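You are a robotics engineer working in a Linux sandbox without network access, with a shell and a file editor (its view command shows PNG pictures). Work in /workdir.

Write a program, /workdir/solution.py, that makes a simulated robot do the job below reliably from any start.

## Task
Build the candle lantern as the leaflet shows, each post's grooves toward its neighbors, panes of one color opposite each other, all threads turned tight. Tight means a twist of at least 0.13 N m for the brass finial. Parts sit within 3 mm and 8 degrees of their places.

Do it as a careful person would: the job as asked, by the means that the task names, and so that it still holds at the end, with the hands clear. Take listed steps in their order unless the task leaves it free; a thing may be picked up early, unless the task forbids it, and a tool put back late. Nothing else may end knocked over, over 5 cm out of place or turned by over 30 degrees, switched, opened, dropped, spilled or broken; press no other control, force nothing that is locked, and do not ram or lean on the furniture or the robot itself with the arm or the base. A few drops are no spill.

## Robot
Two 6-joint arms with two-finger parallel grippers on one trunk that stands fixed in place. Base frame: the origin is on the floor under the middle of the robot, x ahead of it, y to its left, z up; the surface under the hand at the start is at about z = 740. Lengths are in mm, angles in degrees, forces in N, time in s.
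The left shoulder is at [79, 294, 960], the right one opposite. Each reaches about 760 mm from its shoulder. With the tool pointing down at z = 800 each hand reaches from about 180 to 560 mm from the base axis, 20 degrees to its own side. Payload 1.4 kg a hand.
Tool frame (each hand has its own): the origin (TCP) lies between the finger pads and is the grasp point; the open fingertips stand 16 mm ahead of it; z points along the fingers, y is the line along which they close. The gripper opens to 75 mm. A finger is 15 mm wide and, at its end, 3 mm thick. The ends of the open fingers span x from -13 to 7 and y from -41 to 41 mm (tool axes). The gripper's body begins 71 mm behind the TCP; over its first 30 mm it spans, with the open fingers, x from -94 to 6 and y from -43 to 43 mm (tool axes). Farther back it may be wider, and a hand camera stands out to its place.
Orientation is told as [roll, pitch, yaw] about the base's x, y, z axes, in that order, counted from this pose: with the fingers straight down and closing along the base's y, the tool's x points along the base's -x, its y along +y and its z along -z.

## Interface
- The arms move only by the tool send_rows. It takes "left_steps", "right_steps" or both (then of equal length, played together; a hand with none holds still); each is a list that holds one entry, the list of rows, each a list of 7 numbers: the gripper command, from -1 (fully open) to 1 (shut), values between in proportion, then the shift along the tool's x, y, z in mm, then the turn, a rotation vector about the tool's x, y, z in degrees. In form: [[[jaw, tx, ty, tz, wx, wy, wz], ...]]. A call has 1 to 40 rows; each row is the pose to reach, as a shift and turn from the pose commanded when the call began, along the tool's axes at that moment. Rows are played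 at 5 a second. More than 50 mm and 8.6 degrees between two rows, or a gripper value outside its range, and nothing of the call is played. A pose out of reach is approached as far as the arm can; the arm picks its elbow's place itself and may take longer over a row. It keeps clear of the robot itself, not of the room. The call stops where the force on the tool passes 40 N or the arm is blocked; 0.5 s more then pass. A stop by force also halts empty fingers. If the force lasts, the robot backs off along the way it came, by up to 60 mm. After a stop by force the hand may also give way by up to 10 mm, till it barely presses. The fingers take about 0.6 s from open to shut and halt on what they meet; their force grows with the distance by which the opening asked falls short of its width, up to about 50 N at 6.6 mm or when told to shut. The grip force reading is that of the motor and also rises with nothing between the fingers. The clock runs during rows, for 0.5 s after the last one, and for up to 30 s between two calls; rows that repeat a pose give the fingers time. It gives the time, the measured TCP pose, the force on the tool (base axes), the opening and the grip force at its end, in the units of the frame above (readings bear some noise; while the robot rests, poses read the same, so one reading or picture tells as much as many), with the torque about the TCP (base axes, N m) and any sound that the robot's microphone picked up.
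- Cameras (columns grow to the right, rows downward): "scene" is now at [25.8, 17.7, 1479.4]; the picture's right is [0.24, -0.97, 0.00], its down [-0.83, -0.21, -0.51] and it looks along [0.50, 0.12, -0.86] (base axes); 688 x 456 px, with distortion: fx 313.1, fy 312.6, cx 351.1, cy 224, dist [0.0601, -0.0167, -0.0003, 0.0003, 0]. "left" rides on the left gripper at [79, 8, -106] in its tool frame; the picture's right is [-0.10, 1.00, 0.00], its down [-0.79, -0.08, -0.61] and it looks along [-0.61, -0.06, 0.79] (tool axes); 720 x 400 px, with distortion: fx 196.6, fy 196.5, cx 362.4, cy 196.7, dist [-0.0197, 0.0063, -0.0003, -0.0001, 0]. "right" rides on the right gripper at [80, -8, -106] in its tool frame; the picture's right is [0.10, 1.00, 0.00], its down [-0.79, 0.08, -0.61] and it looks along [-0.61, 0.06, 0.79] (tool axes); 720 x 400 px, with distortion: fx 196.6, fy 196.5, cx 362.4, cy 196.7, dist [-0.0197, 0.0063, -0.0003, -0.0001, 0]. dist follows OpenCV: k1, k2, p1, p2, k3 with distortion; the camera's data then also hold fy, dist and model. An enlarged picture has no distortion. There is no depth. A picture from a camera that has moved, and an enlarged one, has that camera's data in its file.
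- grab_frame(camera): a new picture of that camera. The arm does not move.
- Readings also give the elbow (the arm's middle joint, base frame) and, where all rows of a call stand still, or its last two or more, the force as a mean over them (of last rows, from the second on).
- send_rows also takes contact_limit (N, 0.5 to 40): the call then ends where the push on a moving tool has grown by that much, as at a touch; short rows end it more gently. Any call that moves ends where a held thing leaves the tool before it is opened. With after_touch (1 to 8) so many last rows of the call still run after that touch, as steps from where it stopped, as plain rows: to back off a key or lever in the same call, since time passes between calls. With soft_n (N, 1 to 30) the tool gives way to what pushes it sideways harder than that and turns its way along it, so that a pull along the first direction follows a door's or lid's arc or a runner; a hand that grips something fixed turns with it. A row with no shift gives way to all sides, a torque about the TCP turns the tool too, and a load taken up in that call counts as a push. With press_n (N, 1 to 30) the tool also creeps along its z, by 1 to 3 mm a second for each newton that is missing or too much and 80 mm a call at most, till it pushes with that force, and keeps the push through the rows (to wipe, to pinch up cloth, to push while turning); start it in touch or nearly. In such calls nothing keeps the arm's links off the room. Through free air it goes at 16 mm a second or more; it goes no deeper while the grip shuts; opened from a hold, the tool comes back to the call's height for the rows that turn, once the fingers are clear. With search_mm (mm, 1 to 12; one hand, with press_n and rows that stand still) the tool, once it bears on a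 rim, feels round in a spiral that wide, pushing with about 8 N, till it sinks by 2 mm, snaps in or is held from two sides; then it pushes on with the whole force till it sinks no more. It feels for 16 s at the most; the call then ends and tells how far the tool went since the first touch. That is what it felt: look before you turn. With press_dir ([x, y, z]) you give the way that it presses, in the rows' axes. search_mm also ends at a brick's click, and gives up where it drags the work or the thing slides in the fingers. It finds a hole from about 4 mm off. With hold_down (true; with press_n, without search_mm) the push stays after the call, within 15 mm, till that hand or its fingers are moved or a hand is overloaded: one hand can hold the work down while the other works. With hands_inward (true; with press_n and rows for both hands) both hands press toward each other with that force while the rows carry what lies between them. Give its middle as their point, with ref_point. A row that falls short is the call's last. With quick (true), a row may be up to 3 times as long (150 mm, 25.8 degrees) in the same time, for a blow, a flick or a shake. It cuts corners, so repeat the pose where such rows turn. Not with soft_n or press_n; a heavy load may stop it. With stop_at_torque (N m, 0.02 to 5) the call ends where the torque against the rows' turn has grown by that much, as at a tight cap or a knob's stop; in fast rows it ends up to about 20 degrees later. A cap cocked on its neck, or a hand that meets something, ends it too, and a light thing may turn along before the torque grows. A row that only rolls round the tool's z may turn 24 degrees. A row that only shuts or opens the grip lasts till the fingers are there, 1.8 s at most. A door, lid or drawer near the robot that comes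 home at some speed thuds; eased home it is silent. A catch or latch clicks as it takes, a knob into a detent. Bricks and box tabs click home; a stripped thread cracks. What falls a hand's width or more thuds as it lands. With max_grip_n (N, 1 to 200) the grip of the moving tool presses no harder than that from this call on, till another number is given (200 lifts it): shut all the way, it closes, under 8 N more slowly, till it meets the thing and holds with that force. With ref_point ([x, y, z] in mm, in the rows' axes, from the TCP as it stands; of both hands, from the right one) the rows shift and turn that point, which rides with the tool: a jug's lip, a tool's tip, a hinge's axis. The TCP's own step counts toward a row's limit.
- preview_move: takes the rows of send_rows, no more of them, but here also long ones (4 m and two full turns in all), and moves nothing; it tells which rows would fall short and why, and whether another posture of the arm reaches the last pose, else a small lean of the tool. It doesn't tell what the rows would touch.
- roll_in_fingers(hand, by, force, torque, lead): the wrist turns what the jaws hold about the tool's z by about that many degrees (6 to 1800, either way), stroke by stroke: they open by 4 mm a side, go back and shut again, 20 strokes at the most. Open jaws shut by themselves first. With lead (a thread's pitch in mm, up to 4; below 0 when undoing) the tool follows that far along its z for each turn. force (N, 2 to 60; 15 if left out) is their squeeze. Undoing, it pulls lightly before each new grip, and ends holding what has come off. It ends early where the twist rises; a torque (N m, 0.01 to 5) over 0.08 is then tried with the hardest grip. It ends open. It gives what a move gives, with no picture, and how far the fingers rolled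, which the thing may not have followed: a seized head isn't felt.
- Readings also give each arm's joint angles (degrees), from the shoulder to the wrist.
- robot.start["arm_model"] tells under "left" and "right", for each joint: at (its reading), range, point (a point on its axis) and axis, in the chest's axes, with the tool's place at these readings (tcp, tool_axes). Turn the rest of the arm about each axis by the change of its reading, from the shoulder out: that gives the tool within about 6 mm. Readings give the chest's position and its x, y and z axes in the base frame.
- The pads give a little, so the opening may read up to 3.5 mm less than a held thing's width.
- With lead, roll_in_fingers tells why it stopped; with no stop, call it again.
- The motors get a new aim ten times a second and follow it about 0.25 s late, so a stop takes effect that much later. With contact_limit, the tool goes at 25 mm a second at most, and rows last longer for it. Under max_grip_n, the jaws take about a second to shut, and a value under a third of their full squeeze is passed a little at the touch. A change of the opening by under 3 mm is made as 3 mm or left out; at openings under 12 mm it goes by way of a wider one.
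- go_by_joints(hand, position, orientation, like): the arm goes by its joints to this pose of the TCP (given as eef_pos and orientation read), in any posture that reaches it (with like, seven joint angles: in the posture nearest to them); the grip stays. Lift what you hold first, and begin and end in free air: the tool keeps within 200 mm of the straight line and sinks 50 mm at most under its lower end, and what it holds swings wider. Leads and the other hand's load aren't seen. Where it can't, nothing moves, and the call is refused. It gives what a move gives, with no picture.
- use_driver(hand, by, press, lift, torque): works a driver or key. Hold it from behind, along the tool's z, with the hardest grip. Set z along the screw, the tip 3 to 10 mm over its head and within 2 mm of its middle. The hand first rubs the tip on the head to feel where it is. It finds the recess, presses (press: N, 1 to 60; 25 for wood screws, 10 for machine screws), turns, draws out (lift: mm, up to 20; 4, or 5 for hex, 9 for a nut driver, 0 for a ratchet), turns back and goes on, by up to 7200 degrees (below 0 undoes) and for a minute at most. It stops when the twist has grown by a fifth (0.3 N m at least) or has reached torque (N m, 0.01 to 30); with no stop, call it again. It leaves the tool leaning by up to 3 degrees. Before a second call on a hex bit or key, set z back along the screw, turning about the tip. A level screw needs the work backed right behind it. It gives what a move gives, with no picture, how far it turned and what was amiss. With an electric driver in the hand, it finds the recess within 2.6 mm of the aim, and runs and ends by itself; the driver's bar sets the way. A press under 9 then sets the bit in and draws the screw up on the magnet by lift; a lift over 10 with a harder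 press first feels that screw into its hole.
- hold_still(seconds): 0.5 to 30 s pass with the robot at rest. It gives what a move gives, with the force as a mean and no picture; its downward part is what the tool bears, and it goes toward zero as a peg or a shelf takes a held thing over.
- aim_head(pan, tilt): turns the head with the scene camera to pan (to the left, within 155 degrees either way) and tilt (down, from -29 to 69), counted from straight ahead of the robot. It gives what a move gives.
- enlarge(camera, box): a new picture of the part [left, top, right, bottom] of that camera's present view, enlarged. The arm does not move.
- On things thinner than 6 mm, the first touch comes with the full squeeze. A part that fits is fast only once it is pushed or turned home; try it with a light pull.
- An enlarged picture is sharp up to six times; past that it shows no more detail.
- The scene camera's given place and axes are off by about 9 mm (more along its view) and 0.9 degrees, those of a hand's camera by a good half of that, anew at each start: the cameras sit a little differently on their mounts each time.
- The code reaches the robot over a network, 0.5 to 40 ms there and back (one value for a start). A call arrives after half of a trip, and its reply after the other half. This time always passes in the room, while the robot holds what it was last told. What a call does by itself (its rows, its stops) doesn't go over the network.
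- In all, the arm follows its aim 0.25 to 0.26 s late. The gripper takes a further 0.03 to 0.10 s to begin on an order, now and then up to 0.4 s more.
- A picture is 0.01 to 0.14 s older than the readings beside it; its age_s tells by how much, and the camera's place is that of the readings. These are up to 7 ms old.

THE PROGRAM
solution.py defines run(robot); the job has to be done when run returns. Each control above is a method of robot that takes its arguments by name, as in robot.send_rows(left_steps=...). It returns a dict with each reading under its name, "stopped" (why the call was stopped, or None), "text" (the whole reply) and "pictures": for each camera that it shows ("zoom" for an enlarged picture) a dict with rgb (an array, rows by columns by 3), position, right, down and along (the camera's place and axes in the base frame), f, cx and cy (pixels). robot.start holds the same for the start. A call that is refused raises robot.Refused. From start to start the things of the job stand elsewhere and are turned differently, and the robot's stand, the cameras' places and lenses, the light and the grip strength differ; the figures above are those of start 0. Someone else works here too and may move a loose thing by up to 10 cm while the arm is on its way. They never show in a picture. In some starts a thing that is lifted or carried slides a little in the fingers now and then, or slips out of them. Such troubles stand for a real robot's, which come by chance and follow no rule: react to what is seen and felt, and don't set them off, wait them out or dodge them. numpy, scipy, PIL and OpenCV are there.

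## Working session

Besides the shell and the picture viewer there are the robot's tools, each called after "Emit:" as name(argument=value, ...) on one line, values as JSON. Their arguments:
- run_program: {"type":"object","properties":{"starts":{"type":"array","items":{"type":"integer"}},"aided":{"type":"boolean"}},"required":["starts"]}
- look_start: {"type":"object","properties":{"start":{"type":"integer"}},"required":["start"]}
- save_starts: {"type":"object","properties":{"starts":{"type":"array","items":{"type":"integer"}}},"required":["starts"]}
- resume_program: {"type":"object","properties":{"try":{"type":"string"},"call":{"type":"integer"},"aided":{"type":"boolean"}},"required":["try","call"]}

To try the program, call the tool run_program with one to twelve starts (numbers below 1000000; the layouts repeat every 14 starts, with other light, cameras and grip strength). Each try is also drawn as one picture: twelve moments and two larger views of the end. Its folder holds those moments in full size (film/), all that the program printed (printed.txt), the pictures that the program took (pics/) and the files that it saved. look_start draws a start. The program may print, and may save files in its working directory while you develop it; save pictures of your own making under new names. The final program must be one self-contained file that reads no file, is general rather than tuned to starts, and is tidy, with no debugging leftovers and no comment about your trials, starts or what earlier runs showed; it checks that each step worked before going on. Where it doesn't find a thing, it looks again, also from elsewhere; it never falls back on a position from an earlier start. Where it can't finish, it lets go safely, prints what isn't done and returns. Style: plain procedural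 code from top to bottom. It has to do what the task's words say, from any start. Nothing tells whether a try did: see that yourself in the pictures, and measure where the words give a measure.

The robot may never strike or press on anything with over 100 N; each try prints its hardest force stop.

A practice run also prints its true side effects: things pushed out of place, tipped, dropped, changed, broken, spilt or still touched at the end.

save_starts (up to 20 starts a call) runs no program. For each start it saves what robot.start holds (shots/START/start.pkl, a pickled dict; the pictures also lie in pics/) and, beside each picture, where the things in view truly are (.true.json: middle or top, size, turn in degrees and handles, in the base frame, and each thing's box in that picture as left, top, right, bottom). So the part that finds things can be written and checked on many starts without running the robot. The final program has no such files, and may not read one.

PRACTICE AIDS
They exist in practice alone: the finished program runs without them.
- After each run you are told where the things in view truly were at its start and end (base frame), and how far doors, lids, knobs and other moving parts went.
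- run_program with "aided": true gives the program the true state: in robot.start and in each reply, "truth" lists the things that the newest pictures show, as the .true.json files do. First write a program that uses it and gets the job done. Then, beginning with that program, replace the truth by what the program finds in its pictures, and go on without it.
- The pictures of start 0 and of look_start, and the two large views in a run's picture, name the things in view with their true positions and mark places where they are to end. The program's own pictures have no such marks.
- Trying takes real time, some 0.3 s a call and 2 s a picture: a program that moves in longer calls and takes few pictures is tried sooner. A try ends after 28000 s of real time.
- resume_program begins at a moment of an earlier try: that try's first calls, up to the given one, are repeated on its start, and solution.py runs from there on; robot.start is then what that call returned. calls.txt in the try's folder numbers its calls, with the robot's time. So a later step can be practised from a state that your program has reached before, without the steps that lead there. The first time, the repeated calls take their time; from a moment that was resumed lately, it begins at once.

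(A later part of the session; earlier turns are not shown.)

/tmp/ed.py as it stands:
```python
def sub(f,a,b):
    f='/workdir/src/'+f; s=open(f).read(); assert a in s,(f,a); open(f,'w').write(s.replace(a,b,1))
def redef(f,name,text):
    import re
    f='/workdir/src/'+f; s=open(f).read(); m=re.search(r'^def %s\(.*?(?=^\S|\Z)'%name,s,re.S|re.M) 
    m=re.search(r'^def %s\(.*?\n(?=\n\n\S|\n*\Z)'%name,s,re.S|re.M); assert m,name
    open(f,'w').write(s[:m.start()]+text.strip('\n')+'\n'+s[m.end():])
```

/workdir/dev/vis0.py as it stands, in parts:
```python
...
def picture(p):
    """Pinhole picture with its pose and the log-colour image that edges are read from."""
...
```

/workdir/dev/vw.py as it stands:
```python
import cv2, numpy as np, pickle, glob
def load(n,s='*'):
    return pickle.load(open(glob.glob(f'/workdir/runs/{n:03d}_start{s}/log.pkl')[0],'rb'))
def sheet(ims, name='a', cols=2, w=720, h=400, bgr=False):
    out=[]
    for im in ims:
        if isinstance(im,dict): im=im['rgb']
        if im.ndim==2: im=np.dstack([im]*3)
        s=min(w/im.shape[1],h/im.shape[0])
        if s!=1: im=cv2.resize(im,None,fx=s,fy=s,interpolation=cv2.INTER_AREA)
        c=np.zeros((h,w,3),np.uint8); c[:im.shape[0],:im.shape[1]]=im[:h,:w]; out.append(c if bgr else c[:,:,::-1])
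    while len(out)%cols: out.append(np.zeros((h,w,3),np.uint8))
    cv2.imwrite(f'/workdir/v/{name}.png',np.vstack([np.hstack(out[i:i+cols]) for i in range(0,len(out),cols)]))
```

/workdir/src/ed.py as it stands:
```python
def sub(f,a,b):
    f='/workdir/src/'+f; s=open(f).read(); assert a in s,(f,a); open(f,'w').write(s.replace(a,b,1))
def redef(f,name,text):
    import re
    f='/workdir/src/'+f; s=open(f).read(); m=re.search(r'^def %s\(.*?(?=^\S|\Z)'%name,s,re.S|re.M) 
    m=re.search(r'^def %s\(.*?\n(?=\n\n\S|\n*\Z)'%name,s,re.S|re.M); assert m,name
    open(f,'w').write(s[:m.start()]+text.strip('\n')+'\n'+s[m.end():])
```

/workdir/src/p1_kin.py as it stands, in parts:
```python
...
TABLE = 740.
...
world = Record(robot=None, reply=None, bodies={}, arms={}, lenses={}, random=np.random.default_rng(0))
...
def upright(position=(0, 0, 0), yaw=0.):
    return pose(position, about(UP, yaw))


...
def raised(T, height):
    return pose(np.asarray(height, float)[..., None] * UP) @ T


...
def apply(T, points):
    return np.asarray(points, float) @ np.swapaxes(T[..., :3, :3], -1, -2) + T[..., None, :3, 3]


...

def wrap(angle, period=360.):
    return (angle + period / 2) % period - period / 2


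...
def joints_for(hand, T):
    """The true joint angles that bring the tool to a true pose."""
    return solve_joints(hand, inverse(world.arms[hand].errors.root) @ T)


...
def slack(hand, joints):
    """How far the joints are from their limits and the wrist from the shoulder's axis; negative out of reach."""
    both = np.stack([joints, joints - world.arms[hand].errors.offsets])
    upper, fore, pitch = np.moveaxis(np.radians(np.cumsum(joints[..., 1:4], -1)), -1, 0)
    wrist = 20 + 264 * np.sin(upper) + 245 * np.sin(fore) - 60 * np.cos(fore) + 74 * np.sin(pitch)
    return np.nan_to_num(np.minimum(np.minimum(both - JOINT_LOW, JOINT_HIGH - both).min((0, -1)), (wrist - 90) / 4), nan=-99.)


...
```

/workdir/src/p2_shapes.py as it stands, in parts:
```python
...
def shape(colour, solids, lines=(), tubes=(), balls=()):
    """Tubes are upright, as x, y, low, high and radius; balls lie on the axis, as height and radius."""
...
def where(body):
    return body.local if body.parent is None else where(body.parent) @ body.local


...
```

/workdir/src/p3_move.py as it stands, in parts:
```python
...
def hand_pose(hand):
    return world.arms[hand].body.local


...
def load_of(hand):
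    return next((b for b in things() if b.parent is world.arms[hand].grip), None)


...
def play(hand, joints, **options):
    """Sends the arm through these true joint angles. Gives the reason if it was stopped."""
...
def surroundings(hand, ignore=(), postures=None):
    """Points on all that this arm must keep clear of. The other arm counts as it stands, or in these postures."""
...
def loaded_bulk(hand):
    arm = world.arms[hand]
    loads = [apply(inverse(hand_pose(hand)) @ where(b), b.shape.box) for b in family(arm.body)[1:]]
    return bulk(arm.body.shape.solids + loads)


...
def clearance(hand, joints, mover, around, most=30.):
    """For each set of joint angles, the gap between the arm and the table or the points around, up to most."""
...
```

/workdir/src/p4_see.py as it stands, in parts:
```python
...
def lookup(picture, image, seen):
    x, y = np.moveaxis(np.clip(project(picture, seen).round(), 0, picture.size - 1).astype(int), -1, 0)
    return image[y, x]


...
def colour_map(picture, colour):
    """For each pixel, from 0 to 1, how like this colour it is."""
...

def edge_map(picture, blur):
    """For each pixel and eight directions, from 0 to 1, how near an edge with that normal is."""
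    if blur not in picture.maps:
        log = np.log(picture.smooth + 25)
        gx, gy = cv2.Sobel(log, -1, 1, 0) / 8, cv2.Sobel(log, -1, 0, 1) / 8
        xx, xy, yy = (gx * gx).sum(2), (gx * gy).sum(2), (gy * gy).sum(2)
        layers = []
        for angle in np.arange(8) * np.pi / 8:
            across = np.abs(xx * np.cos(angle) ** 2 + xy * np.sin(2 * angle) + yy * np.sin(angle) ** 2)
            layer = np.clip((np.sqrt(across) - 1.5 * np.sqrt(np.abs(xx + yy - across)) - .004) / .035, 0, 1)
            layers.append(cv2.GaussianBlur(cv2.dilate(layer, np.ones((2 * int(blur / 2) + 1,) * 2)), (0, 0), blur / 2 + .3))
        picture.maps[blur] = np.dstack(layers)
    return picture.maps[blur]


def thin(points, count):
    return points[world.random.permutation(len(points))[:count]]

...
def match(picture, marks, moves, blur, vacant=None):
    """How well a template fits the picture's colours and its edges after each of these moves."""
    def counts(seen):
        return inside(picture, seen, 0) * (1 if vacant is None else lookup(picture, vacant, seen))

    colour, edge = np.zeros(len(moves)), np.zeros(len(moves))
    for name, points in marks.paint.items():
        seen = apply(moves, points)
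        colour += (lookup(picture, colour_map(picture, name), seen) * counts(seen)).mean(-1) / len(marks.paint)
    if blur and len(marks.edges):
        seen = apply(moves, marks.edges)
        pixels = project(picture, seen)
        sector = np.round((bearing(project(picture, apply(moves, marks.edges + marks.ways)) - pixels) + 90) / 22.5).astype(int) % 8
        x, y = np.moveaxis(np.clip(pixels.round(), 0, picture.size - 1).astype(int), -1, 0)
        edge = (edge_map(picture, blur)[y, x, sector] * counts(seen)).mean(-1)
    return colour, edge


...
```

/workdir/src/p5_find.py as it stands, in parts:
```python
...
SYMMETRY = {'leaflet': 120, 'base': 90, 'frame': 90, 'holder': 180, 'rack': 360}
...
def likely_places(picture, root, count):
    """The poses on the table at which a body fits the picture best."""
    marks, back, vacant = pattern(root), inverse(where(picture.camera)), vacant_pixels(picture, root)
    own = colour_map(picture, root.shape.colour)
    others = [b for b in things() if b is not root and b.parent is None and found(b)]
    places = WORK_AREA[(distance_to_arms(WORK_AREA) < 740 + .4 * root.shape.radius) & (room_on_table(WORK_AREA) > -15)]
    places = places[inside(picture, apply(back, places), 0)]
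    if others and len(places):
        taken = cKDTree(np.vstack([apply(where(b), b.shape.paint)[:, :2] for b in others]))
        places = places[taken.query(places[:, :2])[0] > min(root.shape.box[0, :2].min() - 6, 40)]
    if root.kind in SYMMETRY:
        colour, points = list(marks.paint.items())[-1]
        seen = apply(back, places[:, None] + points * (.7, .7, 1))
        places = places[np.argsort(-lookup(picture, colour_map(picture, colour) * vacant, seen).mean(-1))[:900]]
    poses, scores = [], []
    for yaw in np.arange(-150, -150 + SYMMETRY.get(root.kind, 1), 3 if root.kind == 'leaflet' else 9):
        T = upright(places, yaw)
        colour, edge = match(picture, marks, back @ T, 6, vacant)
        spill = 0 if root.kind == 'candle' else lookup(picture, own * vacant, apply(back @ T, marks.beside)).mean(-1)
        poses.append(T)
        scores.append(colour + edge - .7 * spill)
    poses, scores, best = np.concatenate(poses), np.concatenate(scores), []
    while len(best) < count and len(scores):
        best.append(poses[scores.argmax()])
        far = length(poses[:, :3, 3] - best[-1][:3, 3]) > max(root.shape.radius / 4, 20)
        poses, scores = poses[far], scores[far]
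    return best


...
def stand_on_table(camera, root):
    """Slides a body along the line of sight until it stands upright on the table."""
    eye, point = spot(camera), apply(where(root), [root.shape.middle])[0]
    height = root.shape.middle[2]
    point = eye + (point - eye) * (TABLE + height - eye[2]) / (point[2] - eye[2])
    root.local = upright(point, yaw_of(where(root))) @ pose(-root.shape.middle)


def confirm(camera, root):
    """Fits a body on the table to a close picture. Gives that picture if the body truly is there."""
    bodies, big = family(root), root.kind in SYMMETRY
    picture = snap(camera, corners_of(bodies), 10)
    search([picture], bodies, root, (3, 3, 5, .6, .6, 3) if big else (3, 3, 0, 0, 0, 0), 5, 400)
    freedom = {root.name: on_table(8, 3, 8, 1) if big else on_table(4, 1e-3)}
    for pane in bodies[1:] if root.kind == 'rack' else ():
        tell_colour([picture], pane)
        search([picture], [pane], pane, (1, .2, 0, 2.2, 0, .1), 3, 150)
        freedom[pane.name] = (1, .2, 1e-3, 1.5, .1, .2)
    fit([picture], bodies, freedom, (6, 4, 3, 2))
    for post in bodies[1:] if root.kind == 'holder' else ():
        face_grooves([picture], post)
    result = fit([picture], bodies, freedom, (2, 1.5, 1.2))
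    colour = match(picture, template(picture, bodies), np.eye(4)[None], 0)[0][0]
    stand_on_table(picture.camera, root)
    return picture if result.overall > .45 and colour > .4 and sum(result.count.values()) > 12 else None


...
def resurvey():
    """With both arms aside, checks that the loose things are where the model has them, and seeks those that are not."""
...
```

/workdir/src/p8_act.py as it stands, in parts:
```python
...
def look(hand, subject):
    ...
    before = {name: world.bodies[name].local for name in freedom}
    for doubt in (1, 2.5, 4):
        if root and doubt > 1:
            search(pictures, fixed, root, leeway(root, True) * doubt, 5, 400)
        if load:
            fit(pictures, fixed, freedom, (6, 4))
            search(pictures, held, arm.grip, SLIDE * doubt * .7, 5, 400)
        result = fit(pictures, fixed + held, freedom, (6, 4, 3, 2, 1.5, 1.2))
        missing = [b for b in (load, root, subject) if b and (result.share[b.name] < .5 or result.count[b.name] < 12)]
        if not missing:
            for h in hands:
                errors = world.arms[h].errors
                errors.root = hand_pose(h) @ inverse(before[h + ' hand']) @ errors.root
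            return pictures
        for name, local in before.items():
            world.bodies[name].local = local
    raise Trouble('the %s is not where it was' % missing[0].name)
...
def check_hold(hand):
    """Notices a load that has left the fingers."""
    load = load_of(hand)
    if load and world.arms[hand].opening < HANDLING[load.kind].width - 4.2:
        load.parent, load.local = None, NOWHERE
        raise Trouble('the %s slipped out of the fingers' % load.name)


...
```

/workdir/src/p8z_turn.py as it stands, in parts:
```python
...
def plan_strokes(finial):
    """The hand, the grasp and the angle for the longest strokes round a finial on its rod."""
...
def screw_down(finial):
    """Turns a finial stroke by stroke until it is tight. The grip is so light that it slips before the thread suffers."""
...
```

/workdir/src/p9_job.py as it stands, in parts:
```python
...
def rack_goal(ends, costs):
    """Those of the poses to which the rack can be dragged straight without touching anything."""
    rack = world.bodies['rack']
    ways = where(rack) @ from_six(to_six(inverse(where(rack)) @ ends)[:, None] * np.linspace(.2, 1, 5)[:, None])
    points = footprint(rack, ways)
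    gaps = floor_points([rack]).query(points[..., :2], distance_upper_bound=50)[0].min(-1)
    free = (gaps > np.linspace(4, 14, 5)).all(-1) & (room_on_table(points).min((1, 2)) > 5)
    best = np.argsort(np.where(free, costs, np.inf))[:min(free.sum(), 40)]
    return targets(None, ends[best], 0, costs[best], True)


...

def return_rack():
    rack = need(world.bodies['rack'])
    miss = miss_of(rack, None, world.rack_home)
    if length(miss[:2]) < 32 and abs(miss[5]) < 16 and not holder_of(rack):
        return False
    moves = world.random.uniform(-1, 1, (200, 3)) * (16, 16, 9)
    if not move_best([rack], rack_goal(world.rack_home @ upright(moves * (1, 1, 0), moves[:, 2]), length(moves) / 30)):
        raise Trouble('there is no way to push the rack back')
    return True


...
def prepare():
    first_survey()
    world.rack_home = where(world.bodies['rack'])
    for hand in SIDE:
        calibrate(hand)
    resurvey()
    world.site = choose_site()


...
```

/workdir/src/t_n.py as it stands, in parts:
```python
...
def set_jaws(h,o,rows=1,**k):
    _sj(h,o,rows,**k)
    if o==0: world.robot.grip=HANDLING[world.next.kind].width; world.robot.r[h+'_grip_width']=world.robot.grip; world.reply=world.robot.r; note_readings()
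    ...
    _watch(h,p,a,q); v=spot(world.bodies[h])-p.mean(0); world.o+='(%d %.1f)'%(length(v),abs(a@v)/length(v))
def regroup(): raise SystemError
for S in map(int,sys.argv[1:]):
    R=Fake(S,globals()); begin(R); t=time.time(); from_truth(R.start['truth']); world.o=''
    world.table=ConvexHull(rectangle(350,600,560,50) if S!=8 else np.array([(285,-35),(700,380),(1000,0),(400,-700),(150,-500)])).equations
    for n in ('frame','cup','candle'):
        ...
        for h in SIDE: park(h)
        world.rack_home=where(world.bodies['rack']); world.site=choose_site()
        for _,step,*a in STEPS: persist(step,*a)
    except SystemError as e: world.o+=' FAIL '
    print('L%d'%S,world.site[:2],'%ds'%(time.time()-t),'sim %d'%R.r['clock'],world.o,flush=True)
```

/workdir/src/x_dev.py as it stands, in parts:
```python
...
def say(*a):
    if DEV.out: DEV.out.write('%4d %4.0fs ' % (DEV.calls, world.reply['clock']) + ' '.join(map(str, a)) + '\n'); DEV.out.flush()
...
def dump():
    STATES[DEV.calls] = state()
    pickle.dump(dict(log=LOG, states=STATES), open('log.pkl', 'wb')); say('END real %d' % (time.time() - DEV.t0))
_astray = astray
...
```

```bash
cd /workdir/runs; ls -d 025*; for d in 025*; do echo == $d; ls $d | tr '\n' ' '; echo; tail -n 3 $d/printed.txt | cut -c1-300; tail -n 2 $d/trace.txt | cut -c1-200; done; free -m; dmesg 2>/dev/null | tail -5
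```

```text
025_start56
025_start57
025_start58
025_start59
025_start60
025_start61
025_start62
025_start63
025_start64
025_start65
025_start66
025_start67
== 025_start56
calls.txt film film.png pics printed.txt solution.py trace.txt 
  16   10s   find candle [341.8 246.5 740. ] 0.80
  17   10s   find finial 0 [607.6 103.9 740. ] 0.77
== 025_start57
pics printed.txt solution.py trace.txt 
  10    9s   find rack [500.1 437.1 740. ] 0.83
  11    9s   find holder [501.3 -25.1 740. ] 0.88
== 025_start58
calls.txt film film.png log.pkl pics printed.txt solution.py trace.txt 
Trying again: a pose is out of reach
Trying again: a pose is out of reach
CRASH Trouble('a pose is out of reach')

 344  552s END real 1105
== 025_start59
pics printed.txt solution.py trace.txt 
  10   10s   find rack [524.2 416.2 740. ] 0.86
== 025_start60
pics printed.txt solution.py trace.txt 
  10    8s   find rack [548.6 421.6 740. ] 0.85
  11    8s   find holder [500.7 -22.6 740. ] 0.86
== 025_start61
pics printed.txt solution.py trace.txt 
  12    8s   find base [538.3 126.3 740. ] 0.95
  13    8s   find frame [365.2 -26.8 740. ] 0.97
== 025_start62
pics printed.txt solution.py trace.txt 
  16    8s   find candle [533.6 322.4 740. ] 0.80
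  17    8s   find finial 0 [ 413.3 -105.3  740. ] 0.82
== 025_start63
pics printed.txt solution.py trace.txt 
  16    9s   find candle [351.  242.8 740. ] 0.86
  17    9s   find finial 0 [588.3 -12.6 740. ] 0.74
== 025_start64
pics printed.txt solution.py trace.txt 
== 025_start65
pics printed.txt solution.py trace.txt 
  16   10s   find candle [650.7 260.  740. ] 0.82
  17   10s   find finial 0 [ 453.9 -210.6  740. ] 0.83
== 025_start66
calls.txt film film.png log.pkl pics printed.txt solution.py trace.txt 
Trying again: the candle is not where it was
1404 2150s   look l n3 base 0.95/260 finial 3 0.75/221 drift 1.6/0.2 off 0.7 at [ 49.9 -50.2 149.5  -0.2   0.5  60. ]
1406 2163s END real 3325
== 025_start67
pics printed.txt solution.py trace.txt 
               total        used        free      shared  buff/cache   available
Mem:            3984         362        3564          13         281        3621
Swap:              0           0           0
```

```bash
cd /workdir/src; cat fake.py t_g.py; cat ../runs/025_start58/trace.txt | cut -c1-200 | tail -n 42
```

```text
import pickle, json, glob
def lib(extra=''):
    src = ''.join(open(f).read() for f in sorted(glob.glob('/workdir/src/p[0-9]*.py'))) + open('/workdir/src/x_dev.py').read() + extra
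    open('/tmp/lib.py', 'w').write(src); return compile(src, '/tmp/lib.py', 'exec')
class Fake:
    "kinematic stand-in for the robot"
    class Refused(Exception): pass
    def __init__(s, n, g):
        s.g = g; s.start = pickle.load(open(f'/workdir/shots/{n}/start.pkl', 'rb')); s.r = {k: v for k, v in s.start.items() if k != 'pictures'}
        s.start['truth'] = json.load(open(f'/workdir/shots/{n}/pics/000_scene.true.json'))['things']; s.rows = 0
    def send_rows(s, **k):
        g = s.g; np = g['np']
        for h in ('left', 'right'):
            if h + '_steps' in k:
                rows = np.array(k[h + '_steps'][0]); s.rows += len(rows); P = g['from_six'](np.vstack([np.zeros(6), rows[:, 1:]])); d = g['to_six'](g['inverse'](P[:-1]) @ P[1:])
                m = 3 if k.get('quick') else 1
                assert g['length'](d[:, :3]).max() < 50 * m and g['length'](d[:, 3:]).max() < 8.6 * m
                T = g['world'].arms[h].aim @ P[-1]
                s.r[h + '_eef_pos'] = T[:3, 3].tolist(); s.r[h + '_orientation'] = g['Rotation'].from_matrix(T[:3, :3] @ g['FINGERS_DOWN']).as_euler('xyz', degrees=True).tolist()
                s.r[h + '_grip_width'] = (1 - rows[-1, 0]) * 37.5 if rows[-1, 0] < 1 else getattr(s, 'grip', 0); s.r['clock'] += .5 + .2 * len(rows)
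        return dict(s.r, stopped=None)
import sys; sys.path.insert(0, '/workdir/dev')
from vw import sheet
import cv2, numpy as np
np.set_printoptions(precision=2, suppress=True, linewidth=170)
def load(run, start):
    d = pickle.load(open(f'/workdir/runs/{run:03d}_start{start}/log.pkl', 'rb'))
    for p in d['log']: p['rgb'] = cv2.imdecode(p['rgb'], 1)
    return d
class Rec:
    def __init__(s, d): s.start = d['start']
class Crop:
    "serves scene enlargements from logged 6x tiles"
    class Refused(Exception): pass
    def __init__(s, d, g):
        s.g = g; L = d['log']; s.T = [p for p in L if p['tag'] == 'tile']; s.r = dict(L[0]['r']); s.start = dict(d['start'], **s.r); s.full = L[0]; s.n = 0
        s.truth = max([p['truth'] for p in L[:25]], key=len)
    def aim_head(s, **k): return s.r
    hold_still = aim_head
    def enlarge(s, camera, box):
        s.n += 1; lens = s.g['world'].lenses[camera]; u = (np.reshape(box, (2, 2)) - lens.centre) / lens.f; u = np.array([[u[i, 0], u[j, 1]] for i in (0, 1) for j in (0, 1)])
        u = u / (1 + lens.k1 * (u ** 2).sum(1, keepdims=True) * .9); lo, hi = u.min(0), u.max(0); f = min(np.array([688, 452]) / (hi - lo)); c = np.array([344, 226]) - (lo + hi) / 2 * f
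        im = np.zeros((452, 688, 3), np.uint8)
        for t in [s.full] + s.T:
            k = f / t['f']; src = cv2.GaussianBlur(t['rgb'], (0, 0), .35 / k) if k < .7 else t['rgb']
            cv2.warpAffine(src, np.array([[k, 0, c[0] - k * t['cx']], [0, k, c[1] - k * t['cy']]]), (688, 452), im, borderMode=cv2.BORDER_TRANSPARENT)
        return dict(pictures=dict(zoom=dict(s.full, rgb=im, f=f, cx=c[0], cy=c[1])))
from fake import *
exec(lib())
command=_command; park=lambda h:None
_confirm=confirm
def confirm(c,root):
    r=_confirm(c,root); world.notes.append('%s%s %.2f/%.2f/%d'%(root.name[:3],'' if r else '!',*world.note)); return r
ims=[]; C={}
for S in map(int,sys.argv[1:]):
    d=load(14,S); R=Crop(d,globals()); begin(R); t=time.time(); world.notes=[]; first_survey()
    print(S,round(time.time()-t,1),R.n,' '.join(n for n in world.notes if n[:3] in('lea','hol','rac','bas') or '!' in n), spot(world.bodies['leaflet'])[:2])
    mine={n:Record(kind=b.kind,T=where(b)) for n,b in world.bodies.items()}; C[S]={n:(b.kind,b.local) for n,b in world.bodies.items()}
    p=overview(); im=draw(p); X=WORK_AREA[np.abs(room_on_table(WORK_AREA))<3]
    for u in project(p,apply(inverse(where(p.camera)),X)).astype(int): cv2.circle(im,tuple(u),2,(255,0,0),-1)
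    ims.append(cv2.resize(im,(688,420),interpolation=cv2.INTER_AREA))
    world.bodies={}; from_truth(R.truth); A,B,N=[],[],[]
    for b in things():
        m=min([v for v in mine.values() if v.kind==b.kind],key=lambda v:length(v.T[:3,3]-spot(b))); A.append(m.T[:3,3]); B.append(spot(b)); N.append((b.kind,wrap(yaw_of(m.T)-yaw_of(where(b)),360 if b.kind=='post' else 90)))
    A,B=np.array(A),np.array(B); e=least_squares(lambda x:(apply(upright((x[0],x[1],0),x[2]),A)-B)[:,:2].ravel(),[0,0,0],loss='cauchy').x
    err=length((apply(upright((e[0],e[1],0),e[2]),A)-B)[:,:2]); print('   gauge',e,' '.join('%s%.1f/%d'%(n[:2],x,a+e[2]) for (n,a),x in zip(N,err) if x>1.2 or (n in('post','base','frame','rack') and abs(a+e[2])>1)))
    pickle.dump(C[S],open(f'/tmp/sur{S}.pkl','wb'))
sheet(ims[:4],'a' if len(ims)>3 else 'b',w=688,h=420)
 344  552s   regroup TROUBLE a pose is out of reach
 344  552s regroup
 344  552s   regroup TROUBLE a pose is out of reach
 344  552s regroup
 344  552s   regroup TROUBLE a pose is out of reach
 344  552s regroup
 344  552s   regroup TROUBLE a pose is out of reach
 344  552s regroup
 344  552s   regroup TROUBLE a pose is out of reach
 344  552s regroup
 344  552s   regroup TROUBLE a pose is out of reach
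 344  552s regroup
 344  552s   regroup TROUBLE a pose is out of reach
 344  552s regroup
 344  552s   regroup TROUBLE a pose is out of reach
 344  552s regroup
 344  552s   regroup TROUBLE a pose is out of reach
 344  552s   persist TROUBLE a pose is out of reach
 344  552s CRASH Traceback (most recent call last):
  File "solution.py", line 2129, in run
    try: _run(robot)
         ~~~~^^^^^^^
  File "solution.py", line 2048, in run
    persist(step, *arguments)
    ~~~~~~~^^^^^^^^^^^^^^^^^^
  File "solution.py", line 2087, in g
    r = f(*a, **k)
  File "solution.py", line 1725, in persist
    regroup()
    ~~~~~~~^^
  File "solution.py", line 2087, in g
    r = f(*a, **k)
  File "solution.py", line 1715, in regroup
    glide(hand, raised(hand_pose(hand), 40), 8, contact_limit=10)
    ~~~~~^^^^^^^^^^^^^^^^^^^^^^^^^^^^^^^^^^^^^^^^^^^^^^^^^^^^^^^^
  File "solution.py", line 520, in glide
    return play(hand, joints_for(hand, between(aim_of(hand), T, step)), **options)
  File "solution.py", line 483, in play
    raise Trouble('a pose is out of reach')
<run_path>.Trouble: a pose is out of reach

 344  552s END real 1105
```

```bash
cd /workdir/runs/025_start66; grep -v "feel_way\|travel\|  look" trace.txt | cut -c1-200 | head -150; ls -la log.pkl; du -sh /workdir/runs; df -h /workdir | tail -1
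```

```text
  10   10s   find rack [464.3 498.5 740. ] 0.82
  11   10s   find holder [661.9   1.4 740. ] 0.93
  12   10s   find base [538.7 234.4 740. ] 0.92
  13   10s   find frame [397.5 -55.9 740. ] 0.95
  14   10s   find leaflet [762.  138.4 740. ] 0.67
  15   10s   find cup [644.6 425.3 740. ] 0.82
  16   10s   find candle [308.7 247.8 740. ] 0.79
  17   10s   find finial 0 [562.   74.9 740. ] 0.86
  18   10s   find finial 1 [ 503.  -279.2  740. ] 0.84
  19   10s   find finial 2 [ 627.4 -168.6  740. ] 0.87
  20   10s   find finial 3 [ 576.3 -184.2  740. ] 0.78
  48  105s   calibrate [ 0.5  0.8 -0.5  1.6  2.   1.7 15.8 -1.   0.3 -0.  -1.3 -0.  -1.9  3.9 -8.7  0.5 -0.1 -0.   0.   0.   0.1  0.2  0.1 -0.  -0.   0.  -0.   0.2  0.3  0. ]
  76  154s   calibrate [ 0.2  0.6  0.1  1.6  0.9  3.3 16.7 -0.9  0.7  0.1 -1.2  0.  -3.   1.   1.2  0.3  0.2  0.4 -0.   0.   0.1  0.3  0.1 -0.   0.   0.   0.   0.1  0.3  0. ]
  88  155s persist stand_base 
  88  155s carry frame right tilt 10 cost 4.4 to [ 366.  -362.   740.    -0.    -0.  -101.9] real 762
  98  177s   take width 31.1
 110  192s carry base left tilt 20 cost 0.1 to [330.   0. 740.   0.   0. 180.] real 787
 121  212s   take width 4.4
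 133  230s    STOP in row 6 touch  [-1.2  0.  -1.3]
 138  234s persist fit_parts 
 138  234s carry cup left tilt 25 cost 2.1 to [  0.   0.  16.   0.   0. -45.] real 820
 148  250s   take width 49.2
 152  264s   watch right dist 269 along 0.79
 169  283s    STOP in row 5 touch  [-0.4  0.4 -0.7]
 174  287s    STOP in row 2 touch  [-1.6  1.1  0. ]
 180  293s persist fit_parts 
 180  293s carry candle left tilt 30 cost 0.3 to [  0.   0.  19.   0.   0. -75.] real 875
 186  305s   take TROUBLE the candle is not where it was
 186  305s   carry TROUBLE the candle is not where it was
 186  305s regroup
 204  313s   find candle [349.6 307.9 740. ] 0.80
 204  313s carry candle left tilt 30 cost 0.3 to [  0.   0.  19.   0.   0. -75.] real 902
 214  334s   take width 38.9
 218  346s   watch right dist 279 along 0.90
 241  370s    STOP in row 6 touch  [0.  0.8 2. ]
 247  376s persist fit_posts 
 247  376s carry post 0 left tilt 45 cost 0.6 to [ 50. -50.  15.   0.   0.  90.] real 957
 258  394s   take width 19.2
 262  407s   watch right dist 227 along 0.97
 282  424s    STOP in row 4 touch  [ 0.2 -0.7  1.2]
 288  435s    STOP in row 6 touch  [-0.2  0.6 -0.7]
 293  440s carry post 3 right tilt 45 cost 0.6 to [ 50.  50.  15.   0.   0. 180.] real 1026
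 304  458s   take width 19.2
 308  473s   watch left dist 260 along 0.86
 333  501s    STOP in row 6 touch  [ 0.4 -0.1  0. ]
 338  506s carry post 1 left tilt 50 cost 0.9 to [-50. -50.  15.   0.   0.   0.] real 1101
 349  528s   take width 19.2
 353  540s   watch right dist 229 along 0.93
 365  550s    STOP in row 5 touch  [-1.2  0.7 -0.4]
 372  563s    STOP in row 6 touch  [0.2 2.4 1.4]
 378  567s carry post 2 right tilt 50 cost 3.8 to [-50.  50.  15.   0.   0. 180.] real 1165
 389  588s   take width 19.2
 393  600s   watch left dist 254 along 0.89
 413  624s    STOP in row 6 touch  [-0.7 -0.6 -0.6]
 418  628s carry post 2 left tilt 20 cost 0.0 to [-50.  50.  15.  -0.  -0. -90.] real 1236
 429  650s   take width 19.2
 434  660s    STOP in row 7 touch  [0.  0.9 1.1]
 439  665s persist fit_panes 
 439  665s carry pane 0 left tilt 25 cost 0.3 to [ 50.  -0.  20.  -0.  -0. -90.] real 1270
 449  681s   take width 4.4
 453  695s   watch right dist 220 along 0.75
 483  726s    STOP in row 6 touch  [ 0.6 -0.2  0.9]
 489  731s carry pane 1 left tilt 30 cost 0.9 to [-50.   0.  20.  -0.  -0. -90.] real 1346
 500  753s   take width 4.4
 504  769s   watch right dist 253 along 0.93
 528  796s    STOP in row 6 touch  [ 0.7 -1.   0.4]
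 534  801s persist fit_panes 
 534  801s carry pane 2 left tilt 30 cost 0.4 to [ -0. -50.  20.   0.   0.  -0.] real 1419
 545  824s   take width 4.4
 549  838s   watch right dist 252 along 0.98
 567  860s    STOP in row 6 touch  [ 0.8 -0.8  1.1]
 573  864s carry rack left tilt 30 cost 0.5 to [433.  509.3 740.    0.    0.  -81.3] real 1486
 584  888s   take width 24.1
 590  897s carry pane 3 left tilt 40 cost 1.3 to [ 0. 50. 20.  0.  0.  0.] real 1508
 600  911s   take width 4.1
 604  926s   watch right dist 230 along 0.99
 622  948s    STOP in row 6 touch  [-0.2  1.  -0.7]
 628  953s persist return_rack 
 628  953s persist fit_parts 
 628  953s carry frame right tilt 10 cost 1.2 to [  0.   0. 139.   0.   0. 180.] real 1570
 637  970s    STOP in row 4 touch  [-0.1  0.5  2.4]
 639  973s   take width 31.1
 643  986s   watch left dist 258 along 0.55
 661 1004s    STOP in row 6 touch  [-0.8 -0.9 -0.3]
 667 1008s persist fit_parts 
 667 1008s carry finial 3 right tilt 15 cost 1.6 to [ 50.  -50.  154.5   0.    0.   60. ] real 1629
 678 1032s   take width 20.0
 682 1046s   watch left dist 246 along 1.00
 712 1072s    STOP in row 6 touch  [0.7 0.5 0.2]
 717 1076s    STOP in row 2 touch  [-0.7 -0.8 -1.1]
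 723 1080s carry finial 1 right tilt 15 cost 1.7 to [-50.   50.  154.5   0.    0.   30. ] real 1719
 734 1102s   take width 21.1
 738 1115s   watch left dist 234 along 0.98
 750 1127s    STOP in row 6 touch  [0.3 0.7 0.1]
 755 1131s    STOP in row 2 touch  [-0.6  0.  -1.8]
 761 1135s carry finial 0 left tilt 15 cost 1.7 to [ 50.   50.  154.5   0.    0.  -15. ] real 1781
 772 1156s   take width 21.1
 776 1169s   watch right dist 288 along 0.91
 788 1180s    STOP in row 6 touch  [ 0.2 -0.8  1.8]
 793 1184s    STOP in row 2 touch  [-0.4  0.8  0.7]
 799 1188s carry finial 2 right tilt 25 cost 2.1 to [-50.  -50.  154.5   0.    0.  105. ] real 1837
 810 1211s   take width 20.0
 814 1225s   watch left dist 250 along 0.95
 855 1258s persist tighten_finials 
 855 1258s screw_down finial 0 
 860 1276s   watch left dist 254 along 0.92
 975 1458s    STOP stopped in row 11 (right hand): the torque grew by the amount asked; the commanded pose is now the measured one  [0.  1.7 1.7]
 977 1460s   felt_twist 0.08 grip 27.1
 979 1463s   felt_twist 0.14 grip 26.9
 981 1465s   felt_twist 0.18 grip 27.3
 983 1467s   felt_twist 0.25 grip 27.2
 985 1470s   felt_twist 0.22 grip 26.6
 987 1472s   felt_twist 0.31 grip 27.6
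 992 1478s   felt_twist 0.01 grip 0.0
 997 1481s screw_down finial 1 
1002 1500s   watch left dist 259 along 1.00
1105 1678s    STOP stopped in row 15 (right hand): the torque grew by the amount asked; the commanded pose is now the measured one  [0.1 0.6 2.1]
1107 1680s   felt_twist 0.17 grip 27.3
1109 1682s   felt_twist 0.18 grip 27.3
1111 1685s   felt_twist 0.20 grip 27.6
1113 1687s   felt_twist 0.22 grip 27.4
1115 1689s   felt_twist 0.24 grip 28.3
1117 1692s   felt_twist 0.24 grip 30.6
1119 1694s   felt_twist 0.26 grip 31.3
1124 1700s   felt_twist 0.02 grip 0.0
1128 1703s screw_down finial 2 
1131 1716s   watch right dist 631 along 0.28
1234 1894s    STOP stopped in row 13 (left hand): the torque grew by the amount asked; the commanded pose is now the measured one  [ 2.1 -0.8  2.8]
1236 1897s   felt_twist 0.12 grip 27.7
1238 1899s   felt_twist 0.17 grip 27.6
1240 1902s   felt_twist 0.12 grip 28.3
1242 1904s   felt_twist 0.10 grip 28.2
1244 1906s   felt_twist 0.04 grip 28.3
1246 1909s   felt_twist 0.02 grip 26.8
1248 1911s   felt_twist -0.03 grip 28.8
1250 1914s   felt_twist -0.01 grip 26.6
1252 1916s   felt_twist 0.15 grip 26.7
1254 1918s   felt_twist 0.20 grip 26.6
1256 1921s   felt_twist 0.25 grip 27.3
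1258 1923s   felt_twist 0.26 grip 27.6
1263 1929s   felt_twist -0.00 grip 0.3
1267 1932s screw_down finial 3 
1271 1947s   watch right dist 270 along 0.94
1386 2131s    STOP stopped in row 15 (left hand): the torque grew by the amount asked; the commanded pose is now the measured one  [-1.   0.3  0.2]
1388 2133s   felt_twist 0.17 grip 28.0
1390 2135s   felt_twist 0.17 grip 28.1
1392 2138s   felt_twist 0.22 grip 28.5
1394 2140s   felt_twist 0.29 grip 29.2
1399 2146s   felt_twist 0.01 grip 0.1
1406 2163s END real 3325
-rw-r--r-- 1 agent agent 32028605 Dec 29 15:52 log.pkl
2.2G	/workdir/runs
/dev/vda        252G  3.7G   78G   5% /
```

```bash
cd /workdir/runs/025_start58; grep -v "feel_way\|travel" trace.txt | cut -c1-220 | sed -n '1,12p;70,110p'
```

```text
  10   10s   find rack [355.5 322.3 740. ] 0.87
  11   10s   find holder [ 511.2 -107.3  740. ] 0.95
  12   10s   find base [552.8 154.8 740. ] 0.97
  13   10s   find frame [ 378.  -381.2  740. ] 0.98
  14   10s   find leaflet [717.2  -9.1 740. ] 0.68
  15   10s   find cup [406.4  93.3 740. ] 0.88
  18   10s   find candle [     0.      0. -10000.] 0.27
  19   10s   find finial 0 [ 358.2 -211.1  740. ] 0.87
  20   10s   find finial 1 [372.2   1.9 740. ] 0.92
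  21   10s   find finial 2 [ 530.8 -289.   740. ] 0.88
  22   10s   find finial 3 [ 672.3 -245.   740. ] 0.87
  50  136s   calibrate [ 0.6  0.6 -0.5  1.1  1.3 -3.9  9.  -6.8 -1.4 -0.4 -1.  -0.   2.8 -2.3 -2.4  0.5 -0.2 -0.2 -0.   0.   0.1  0.3  0.2  0.  -0.   0.  -0.   0.1  0.2  0. ]
 308  505s   watch left dist 230 along 0.85
 311  506s   look r n2 post 1 0.94/417 base 0.92/661 drift 0.9/0.1 off 0.7 slide [-0.2 -0.3 -1.3  0.3 -0.1  0.2] miss [  2.2  -1.8 156.1  -0.2  -0.4  -0.5]
 316  510s   look r n2 post 1 0.94/415 base 0.89/639 drift 1.1/0.2 off 0.3 slide [-0.2 -0.2 -1.4  0.5 -0.   0.2] miss [  0.5  -0.9 148.4  -0.4  -0.4  -0.1]
 321  515s   look r n2 post 1 0.93/417 base 0.90/637 drift 1.1/0.2 off 0.3 slide [-0.3 -0.2 -1.3  0.6  0.   0.3] miss [  0.5  -0.9 148.2  -0.4  -0.5  -0.2]
 326  519s   look r n2 post 1 0.92/420 base 0.90/636 drift 0.7/0.3 off 0.3 slide [-0.4 -0.3 -1.2  0.2 -0.   0.3] miss [ -1.    0.2 149.6  -0.3   0.4   0.4]
 331  524s   look r n2 post 1 0.93/416 base 0.91/639 drift 1.1/0.3 off 0.2 slide [-0.4 -0.3 -1.1  0.5  0.   0.4] miss [  0.6  -0.9 135.8  -0.5  -0.3  -0.2]
 333  533s    STOP in row 6 touch  [-0.1  0.3  1.2]
 338  538s   look r n2 base 0.95/556 post 1 0.92/387 drift 0.9/0.3 off 0.6 at [  49.8   50.7   15.6   -0.     0.1 -179.3]
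 338  538s carry post 2 left tilt 65 cost 2.2 to [-50. -50.  15.   0.   0.   0.] real 1096
 344  552s   look TROUBLE the holder is not where it was
 344  552s   take TROUBLE the holder is not where it was
 344  552s   carry TROUBLE the holder is not where it was
 344  552s regroup
 344  552s   regroup TROUBLE a pose is out of reach
 344  552s regroup
 344  552s   regroup TROUBLE a pose is out of reach
 344  552s regroup
 344  552s   regroup TROUBLE a pose is out of reach
 344  552s regroup
 344  552s   regroup TROUBLE a pose is out of reach
 344  552s regroup
 344  552s   regroup TROUBLE a pose is out of reach
 344  552s regroup
 344  552s   regroup TROUBLE a pose is out of reach
 344  552s regroup
 344  552s   regroup TROUBLE a pose is out of reach
 344  552s regroup
 344  552s   regroup TROUBLE a pose is out of reach
 344  552s regroup
 344  552s   regroup TROUBLE a pose is out of reach
 344  552s   persist TROUBLE a pose is out of reach
 344  552s CRASH Traceback (most recent call last):
  File "solution.py", line 2129, in run
    try: _run(robot)
         ~~~~^^^^^^^
  File "solution.py", line 2048, in run
    persist(step, *arguments)
    ~~~~~~~^^^^^^^^^^^^^^^^^^
  File "solution.py", line 2087, in g
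    r = f(*a, **k)
  File "solution.py", line 1725, in persist
```

```bash
cd /workdir/src; python3 - <<'E'
from ed import *
sub('p1_kin.py', "def wrap(angle", '''def piecewise(function, items, size):
    """A function of many items, worked out in parts to spare memory."""
    return np.concatenate([function(items[i:i + size]) for i in range(0, max(len(items), 1), size)])


def wrap(angle''')
redef('p4_see.py', 'edge_map', '''
def edge_map(picture, blur):
    """For eight directions and each pixel, from 0 to 255, how near an edge with that normal is."""
    if blur not in picture.maps:
        xx = xy = yy = 0
        for channel in cv2.split(picture.smooth):
            gx, gy = cv2.Sobel(np.log(channel + 25), -1, 1, 0) / 8, cv2.Sobel(np.log(channel + 25), -1, 0, 1) / 8
            xx, xy, yy = xx + gx * gx, xy + gx * gy, yy + gy * gy
        layers = []
        for angle in np.arange(8, dtype=np.float32) * np.pi / 8:
            across = np.abs(xx * np.cos(angle) ** 2 + xy * np.sin(2 * angle) + yy * np.sin(angle) ** 2)
            layer = np.clip((np.sqrt(across) - 1.5 * np.sqrt(np.abs(xx + yy - across)) - .004) / .035, 0, 1)
            layer = cv2.dilate((255 * layer).astype(np.uint8), np.ones((2 * int(blur / 2) + 1,) * 2))
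            layers.append(cv2.GaussianBlur(layer, (0, 0), blur / 2 + .3))
        picture.maps[blur] = np.array(layers)
    return picture.maps[blur]
''')
sub('p4_see.py', "edge = (edge_map(picture, blur)[y, x, sector] * counts(seen)).mean(-1)", "edge = (edge_map(picture, blur)[sector, y, x] * counts(seen)).mean(-1) / 255")
sub('p5_find.py', '''        seen = apply(back, places[:, None] + points * (.7, .7, 1))
        places = places[np.argsort(-lookup(picture, colour_map(picture, colour) * vacant, seen).mean(-1))[:900]]
    poses, scores = [], []
    for yaw in np.arange(-150, -150 + SYMMETRY.get(root.kind, 1), 3 if root.kind == 'leaflet' else 9):
        T = upright(places, yaw)
        colour, edge = match(picture, marks, back @ T, 6, vacant)
        spill = 0 if root.kind == 'candle' else lookup(picture, own * vacant, apply(back @ T, marks.beside)).mean(-1)
        poses.append(T)
        scores.append(colour + edge - .7 * spill)
    poses, scores, best = np.concatenate(poses), np.concatenate(scores), []
''', '''        likeness = colour_map(picture, colour) * vacant
        shares = piecewise(lambda p: lookup(picture, likeness, apply(back, p[:, None] + points * (.7, .7, 1))).mean(-1), places, 2000)
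        places = places[np.argsort(-shares)[:900]]

    def score(T):
        spill = 0 if root.kind == 'candle' else lookup(picture, own, apply(back @ T, marks.beside)).mean(-1)
        return sum(match(picture, marks, back @ T, 6, vacant)) - .7 * spill

    yaws = np.arange(-150, -150 + SYMMETRY.get(root.kind, 1), 3 if root.kind == 'leaflet' else 9)
    poses = upright(places[:, None], yaws).reshape(-1, 4, 4)
    scores, best = piecewise(score, poses, 1000), []
''')
sub('p5_find.py', "own = colour_map(picture, root.shape.colour)\n", "own = colour_map(picture, root.shape.colour) * vacant\n")
sub('p5_find.py', "    stand_on_table(picture.camera, root)\n", "    stand_on_table(picture.camera, root)\n    picture.maps.clear()\n")
E
python3 t_s.py 28 | tail -n 32 | cut -c1-100; python3 -c "import numpy; print(numpy.__version__)"; python3 t_p.py 25:58:344 2>&1 | tail -5; cat t_p.py
```

```text
import 96 99
loaded 140
mosaic  0 23 54 198 0.2s
likely_places rack 39 75 116 241 1.1s
confirm rack 66 71 101 281 0.3s
likely_places holder 71 79 90 281 0.4s
confirm holder 71 75 103 281 0.4s
likely_places base 75 83 97 281 0.2s
confirm base 79 84 111 281 0.2s
likely_places frame 84 88 101 281 0.2s
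confirm frame 84 88 116 281 0.2s
level_camera  88 88 100 281 0.5s
likely_places leaflet 88 100 112 281 0.7s
confirm leaflet 88 92 120 281 0.2s
likely_places cup 88 107 114 281 0.3s
confirm cup 92 96 120 281 0.1s
likely_places candle 92 111 119 281 0.3s
confirm candle 96 100 125 281 0.2s
likely_places finial 0 96 111 119 281 0.2s
confirm finial 0 96 100 124 281 0.1s
likely_places finial 1 96 111 119 281 0.2s
confirm finial 1 96 100 124 281 0.2s
likely_places finial 2 96 111 119 281 0.2s
confirm finial 2 96 100 124 281 0.1s
likely_places finial 3 96 111 119 281 0.2s
confirm finial 3 96 100 124 281 0.2s
281
2.3.5
# show logged looks: t_p.py run start call [call...]
from fake import *
exec(lib())
def pics_of(e):
    return [as_picture(p['cam'], dict(p, rgb=cv2.imdecode(p['rgb'],1))) for p in e['pics']]
if __name__=='__main__':
    ims=[]
    for a in sys.argv[1:]:
        run,S,c=map(int,a.split(':'))
        d=pickle.load(open(f'/workdir/runs/{run:03d}_start{S}/log.pkl','rb'))
        e=min([e for e in d['log'] if e['f']=='look'],key=lambda e:abs(e['call']+3-c)); restore(e['after'])
        for p in pics_of(e): ims.append(draw(p,[b for b in things() if found(b)]))
    sheet(ims,'p',2)
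```

View /workdir/v/p.png

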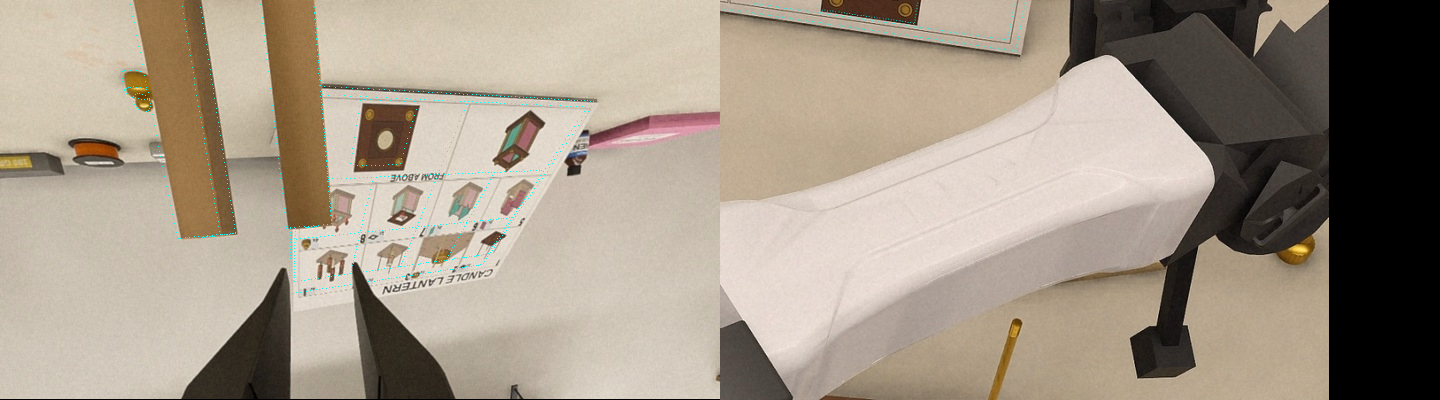

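```bash
cd /workdir/src; python3 - <<'E'
from ed import *
sub('p8_act.py', "missing = [b for b in (load, root, subject) if b and (result.share[b.name] < .5 or result.count[b.name] < 12)]",
 "missing = [b for b in (load, root, subject) if b and (result.share[b.name] < .5 if result.count[b.name] >= 12 else b is not root or b is subject)]")
redef('p8_act.py', 'regroup', '''
def back_out(hand):
    """Lifts the hand straight up until it and its load are free, as far as the arm reaches."""
    joints = joints_for(hand, raised(hand_pose(hand), np.arange(6, 190, 6.)))
    joints = joints[:np.append(slack(hand, joints) < 1, True).argmax()]
    if len(joints) > 6:
        joints = joints[:7 + clearance(hand, joints[6:], loaded_bulk(hand), surroundings(hand), 14).argmax()]
    if len(joints):
        play(hand, joints, contact_limit=15)


def regroup():
    """After trouble: frees empty fingers, lifts the hands and looks over the table again."""
    for hand, arm in world.arms.items():
        try:
            check_hold(hand)
        except Trouble as trouble:
            print(trouble)
        if not load_of(hand) and arm.jaw > .99:
            set_jaws(hand, min(arm.opening + 16, 75), 2)
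        if hand_pose(hand)[2, 3] < TABLE + 290:
            back_out(hand)
    resurvey()
''')
sub('p9_job.py', "    rack = world.bodies['rack']\n    moves = world.random.uniform(-1, 1, (1500, 3))", "    rack = world.bodies['rack']\n    if world.rack_home is None:\n        world.rack_home = where(rack)\n    moves = world.random.uniform(-1, 1, (1500, 3))")
sub('p9_job.py', "def return_rack():\n", "def return_rack():\n    if world.rack_home is None:\n        return False\n")
sub('p9_job.py', "    world.rack_home = where(world.bodies['rack'])\n", "    world.rack_home = None\n")
sub('t_n.py', "world.rack_home=where(world.bodies['rack'])", "world.rack_home=None")
sub('t_n.py', "def regroup(): raise SystemError", "def regroup(): raise SystemError\ndef screw_down(f):\n    p=plan_strokes(f); world.o+=' %s%d'%(p.hand[0],p.angle); f.tight=True\nimport resource")
sub('t_n.py', "'sim %d'%R.r['clock'],", "'sim %d'%R.r['clock'],'%dMB'%(resource.getrusage(0).ru_maxrss//1024),")
sub('x_dev.py', "say('END real %d' % (time.time() - DEV.t0))", "import resource; say('END real %d cpu %d MB %d' % (time.time() - DEV.t0, time.process_time(), resource.getrusage(0).ru_maxrss // 1024))")
E
export OMP_NUM_THREADS=1 OPENBLAS_NUM_THREADS=1; (timeout 560 python3 t_n.py 0 1 2 3 4 5 6 > /tmp/n1.txt 2>&1 &) ; timeout 560 python3 t_n.py 7 8 9 10 11 12 13 > /tmp/n2.txt 2>&1; sleep 15; sed 's/([0-9]* [0-9.]*)//g' /tmp/n1.txt /tmp/n2.txt | cut -c1-400
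```

```text
L0 [330.   0.] 21s sim 598 273MB  fr:r10/4^ ba:l20/0^ cu:l25/2 ca:l30/0 po:r25/0 po:l35/0 po:l40/0 po:r35/3 po:r20/0* pi:l25/0 pi:l35/1 te:l30/0 te:l35/1 fr:r10/1 fi:r15/2 fi:r15/2 fi:l30/2 fi:r35/2 l210 r210 r210 l210
L1 [310.   0.] 21s sim 629 273MB  fr:r10/4^ ba:l20/0^ cu:l25/2 ca:l30/0 po:r25/0 po:r30/0 po:l35/0 po:l40/4 po:r20/0* pi:l25/0 pi:l30/2 te:l30/1 ra:l30/1* te:l40/1 ra:l30/0* fr:r10/1 fi:r15/1 fi:l15/2 fi:l10/2 l210 r210 r210
L2 [300. -30.] 33s sim 598 273MB  fi:l15/3^ ba:l20/0^ cu:l25/2 ca:l40/3 po:r25/0 po:l40/0 po:l65/3 po:r35/3 po:r20/0* pi:l25/0 pi:l30/1 te:l30/1 te:l40/2 fr:r10/1 fi:r15/1 fi:r15/1 fi:l15/2 fi:r35/2 r210 l210 r210 l210
L3 [330.  10.] 36s sim 665 273MB  fr:r10/3^ fi:l15/3^ ba:l20/0^ cu:l25/2 ca:r30/0 po:r25/0 po:l35/0 po:r50/1 po:r35/3 po:r20/0* pi:l25/0 pi:l35/3 ra:l30/1* te:l25/0 te:l35/1 ra:l30/0* fr:r10/1 fi:l15/2 fi:r15/2 fi:r35/2 fi:r35/2 r210 l210 r210 l210
L4 [300.   0.] 24s sim 653 278MB  fr:r10/4^ ba:l20/0^ cu:l25/2 ca:l30/0 po:r25/0 po:r25/0 po:l35/0 po:r30/3 po:l20/0* pi:l25/0 pi:l35/1 te:l35/1 ra:l30/0* te:l40/1 ra:l30/0* fr:r10/1 fi:l15/1 fi:r15/2 fi:l25/2 fi:r15/2 l210 r210 r210 l210
L5 [300. -30.] 39s sim 629 278MB  fr:r10/4^ ba:l20/0^ cu:l25/2 ca:l30/0 po:r25/0 po:r25/0 po:r35/0 po:l40/4 po:r20/0* pi:l25/0 pi:l30/1 te:l30/0 te:l40/1 fr:r10/1 fi:l15/2 fi:r15/2 fi:r0/2 fi:r40/2 l210 r210 r210 l210
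L7 [330. -40.] 22s sim 572 261MB  fr:r10/4^ ba:l20/0^ cu:l25/2 ca:l30/0 po:r30/0 po:r35/0 po:r45/1 po:r40/4 po:r20/0* pi:l25/0 pi:l35/1 te:l30/0 te:l40/1 fr:r10/1 fi:r15/2 fi:r15/2 fi:l35/2 r210 r210 l210
Trying again: there is no way to draw the rack nearer
L8 [420. -60.] 10s sim 343 261MB  fi:r15/3^ ba:r20/0^ cu:l25/2 ca:l30/0 po:r30/0 po:r35/0 po:r40/1 po:r30/3 po:r25/0* pi:l60/4 FAIL 
L9 [330.   0.] 23s sim 629 270MB  fr:r10/4^ ba:l20/0^ cu:l25/2 ca:l30/0 po:l50/1 po:r50/1 po:r50/2 po:l60/4 po:r20/0* pi:l25/0 pi:l35/1 te:l30/0 ra:l30/0* te:l40/1 fr:r10/1 fi:r15/1 fi:r15/1 fi:r15/2 fi:r25/2 r210 r210 l210 l210
L10 [330.   0.] 20s sim 660 270MB  fr:r10/3^ ba:l20/0^ cu:l30/2 ca:l30/0 po:l45/1 po:r45/1 po:r50/1 po:l55/4 po:r20/0* pi:l25/0 pi:l35/1 te:l25/0 ra:l30/1* te:l40/1 ra:l30/0* fr:r10/1 fi:r15/1 fi:r15/1 fi:l20/2 fi:r25/2 r210 l210 l210 r210
L11 [330. -20.] 34s sim 615 270MB  fr:r10/4^ fi:r15/3^ ba:l20/0^ cu:l25/2 ca:l30/0 po:r30/0 po:r30/0 po:r35/0 po:r30/3 po:r20/0* pi:l25/0 pi:l35/1 te:l30/0 te:l40/1 fr:r10/1 fi:r15/2 fi:r15/2 fi:r15/2 fi:r15/2 r210 r210 l210 l195
L12 [300. -30.] 27s sim 623 270MB  fi:l15/3^ ba:l20/0^ cu:l25/2 ca:l30/0 po:r25/0 po:r25/0 po:l35/0 po:r25/3 po:r20/0* pi:l25/0 pi:l30/1 te:l30/0 te:l40/1 fr:l10/1 fi:r15/1 fi:r15/1 fi:r15/2 fi:r50/4 r210 l210 r210 l210
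L13 [330.   0.] 32s sim 660 270MB  cu:r20/1^ fi:l15/3^ ba:r20/0^ cu:l25/2 ca:l30/1 po:r25/0 po:r40/1 po:r35/3 po:r20/0* po:r40/4 po:l20/0* pi:l25/0 pi:l35/1 te:l25/0 te:l35/2 fr:r10/1 fi:r15/1 fi:r15/1 fi:l15/2 fi:r25/2 r210 r210 l210 l210
```

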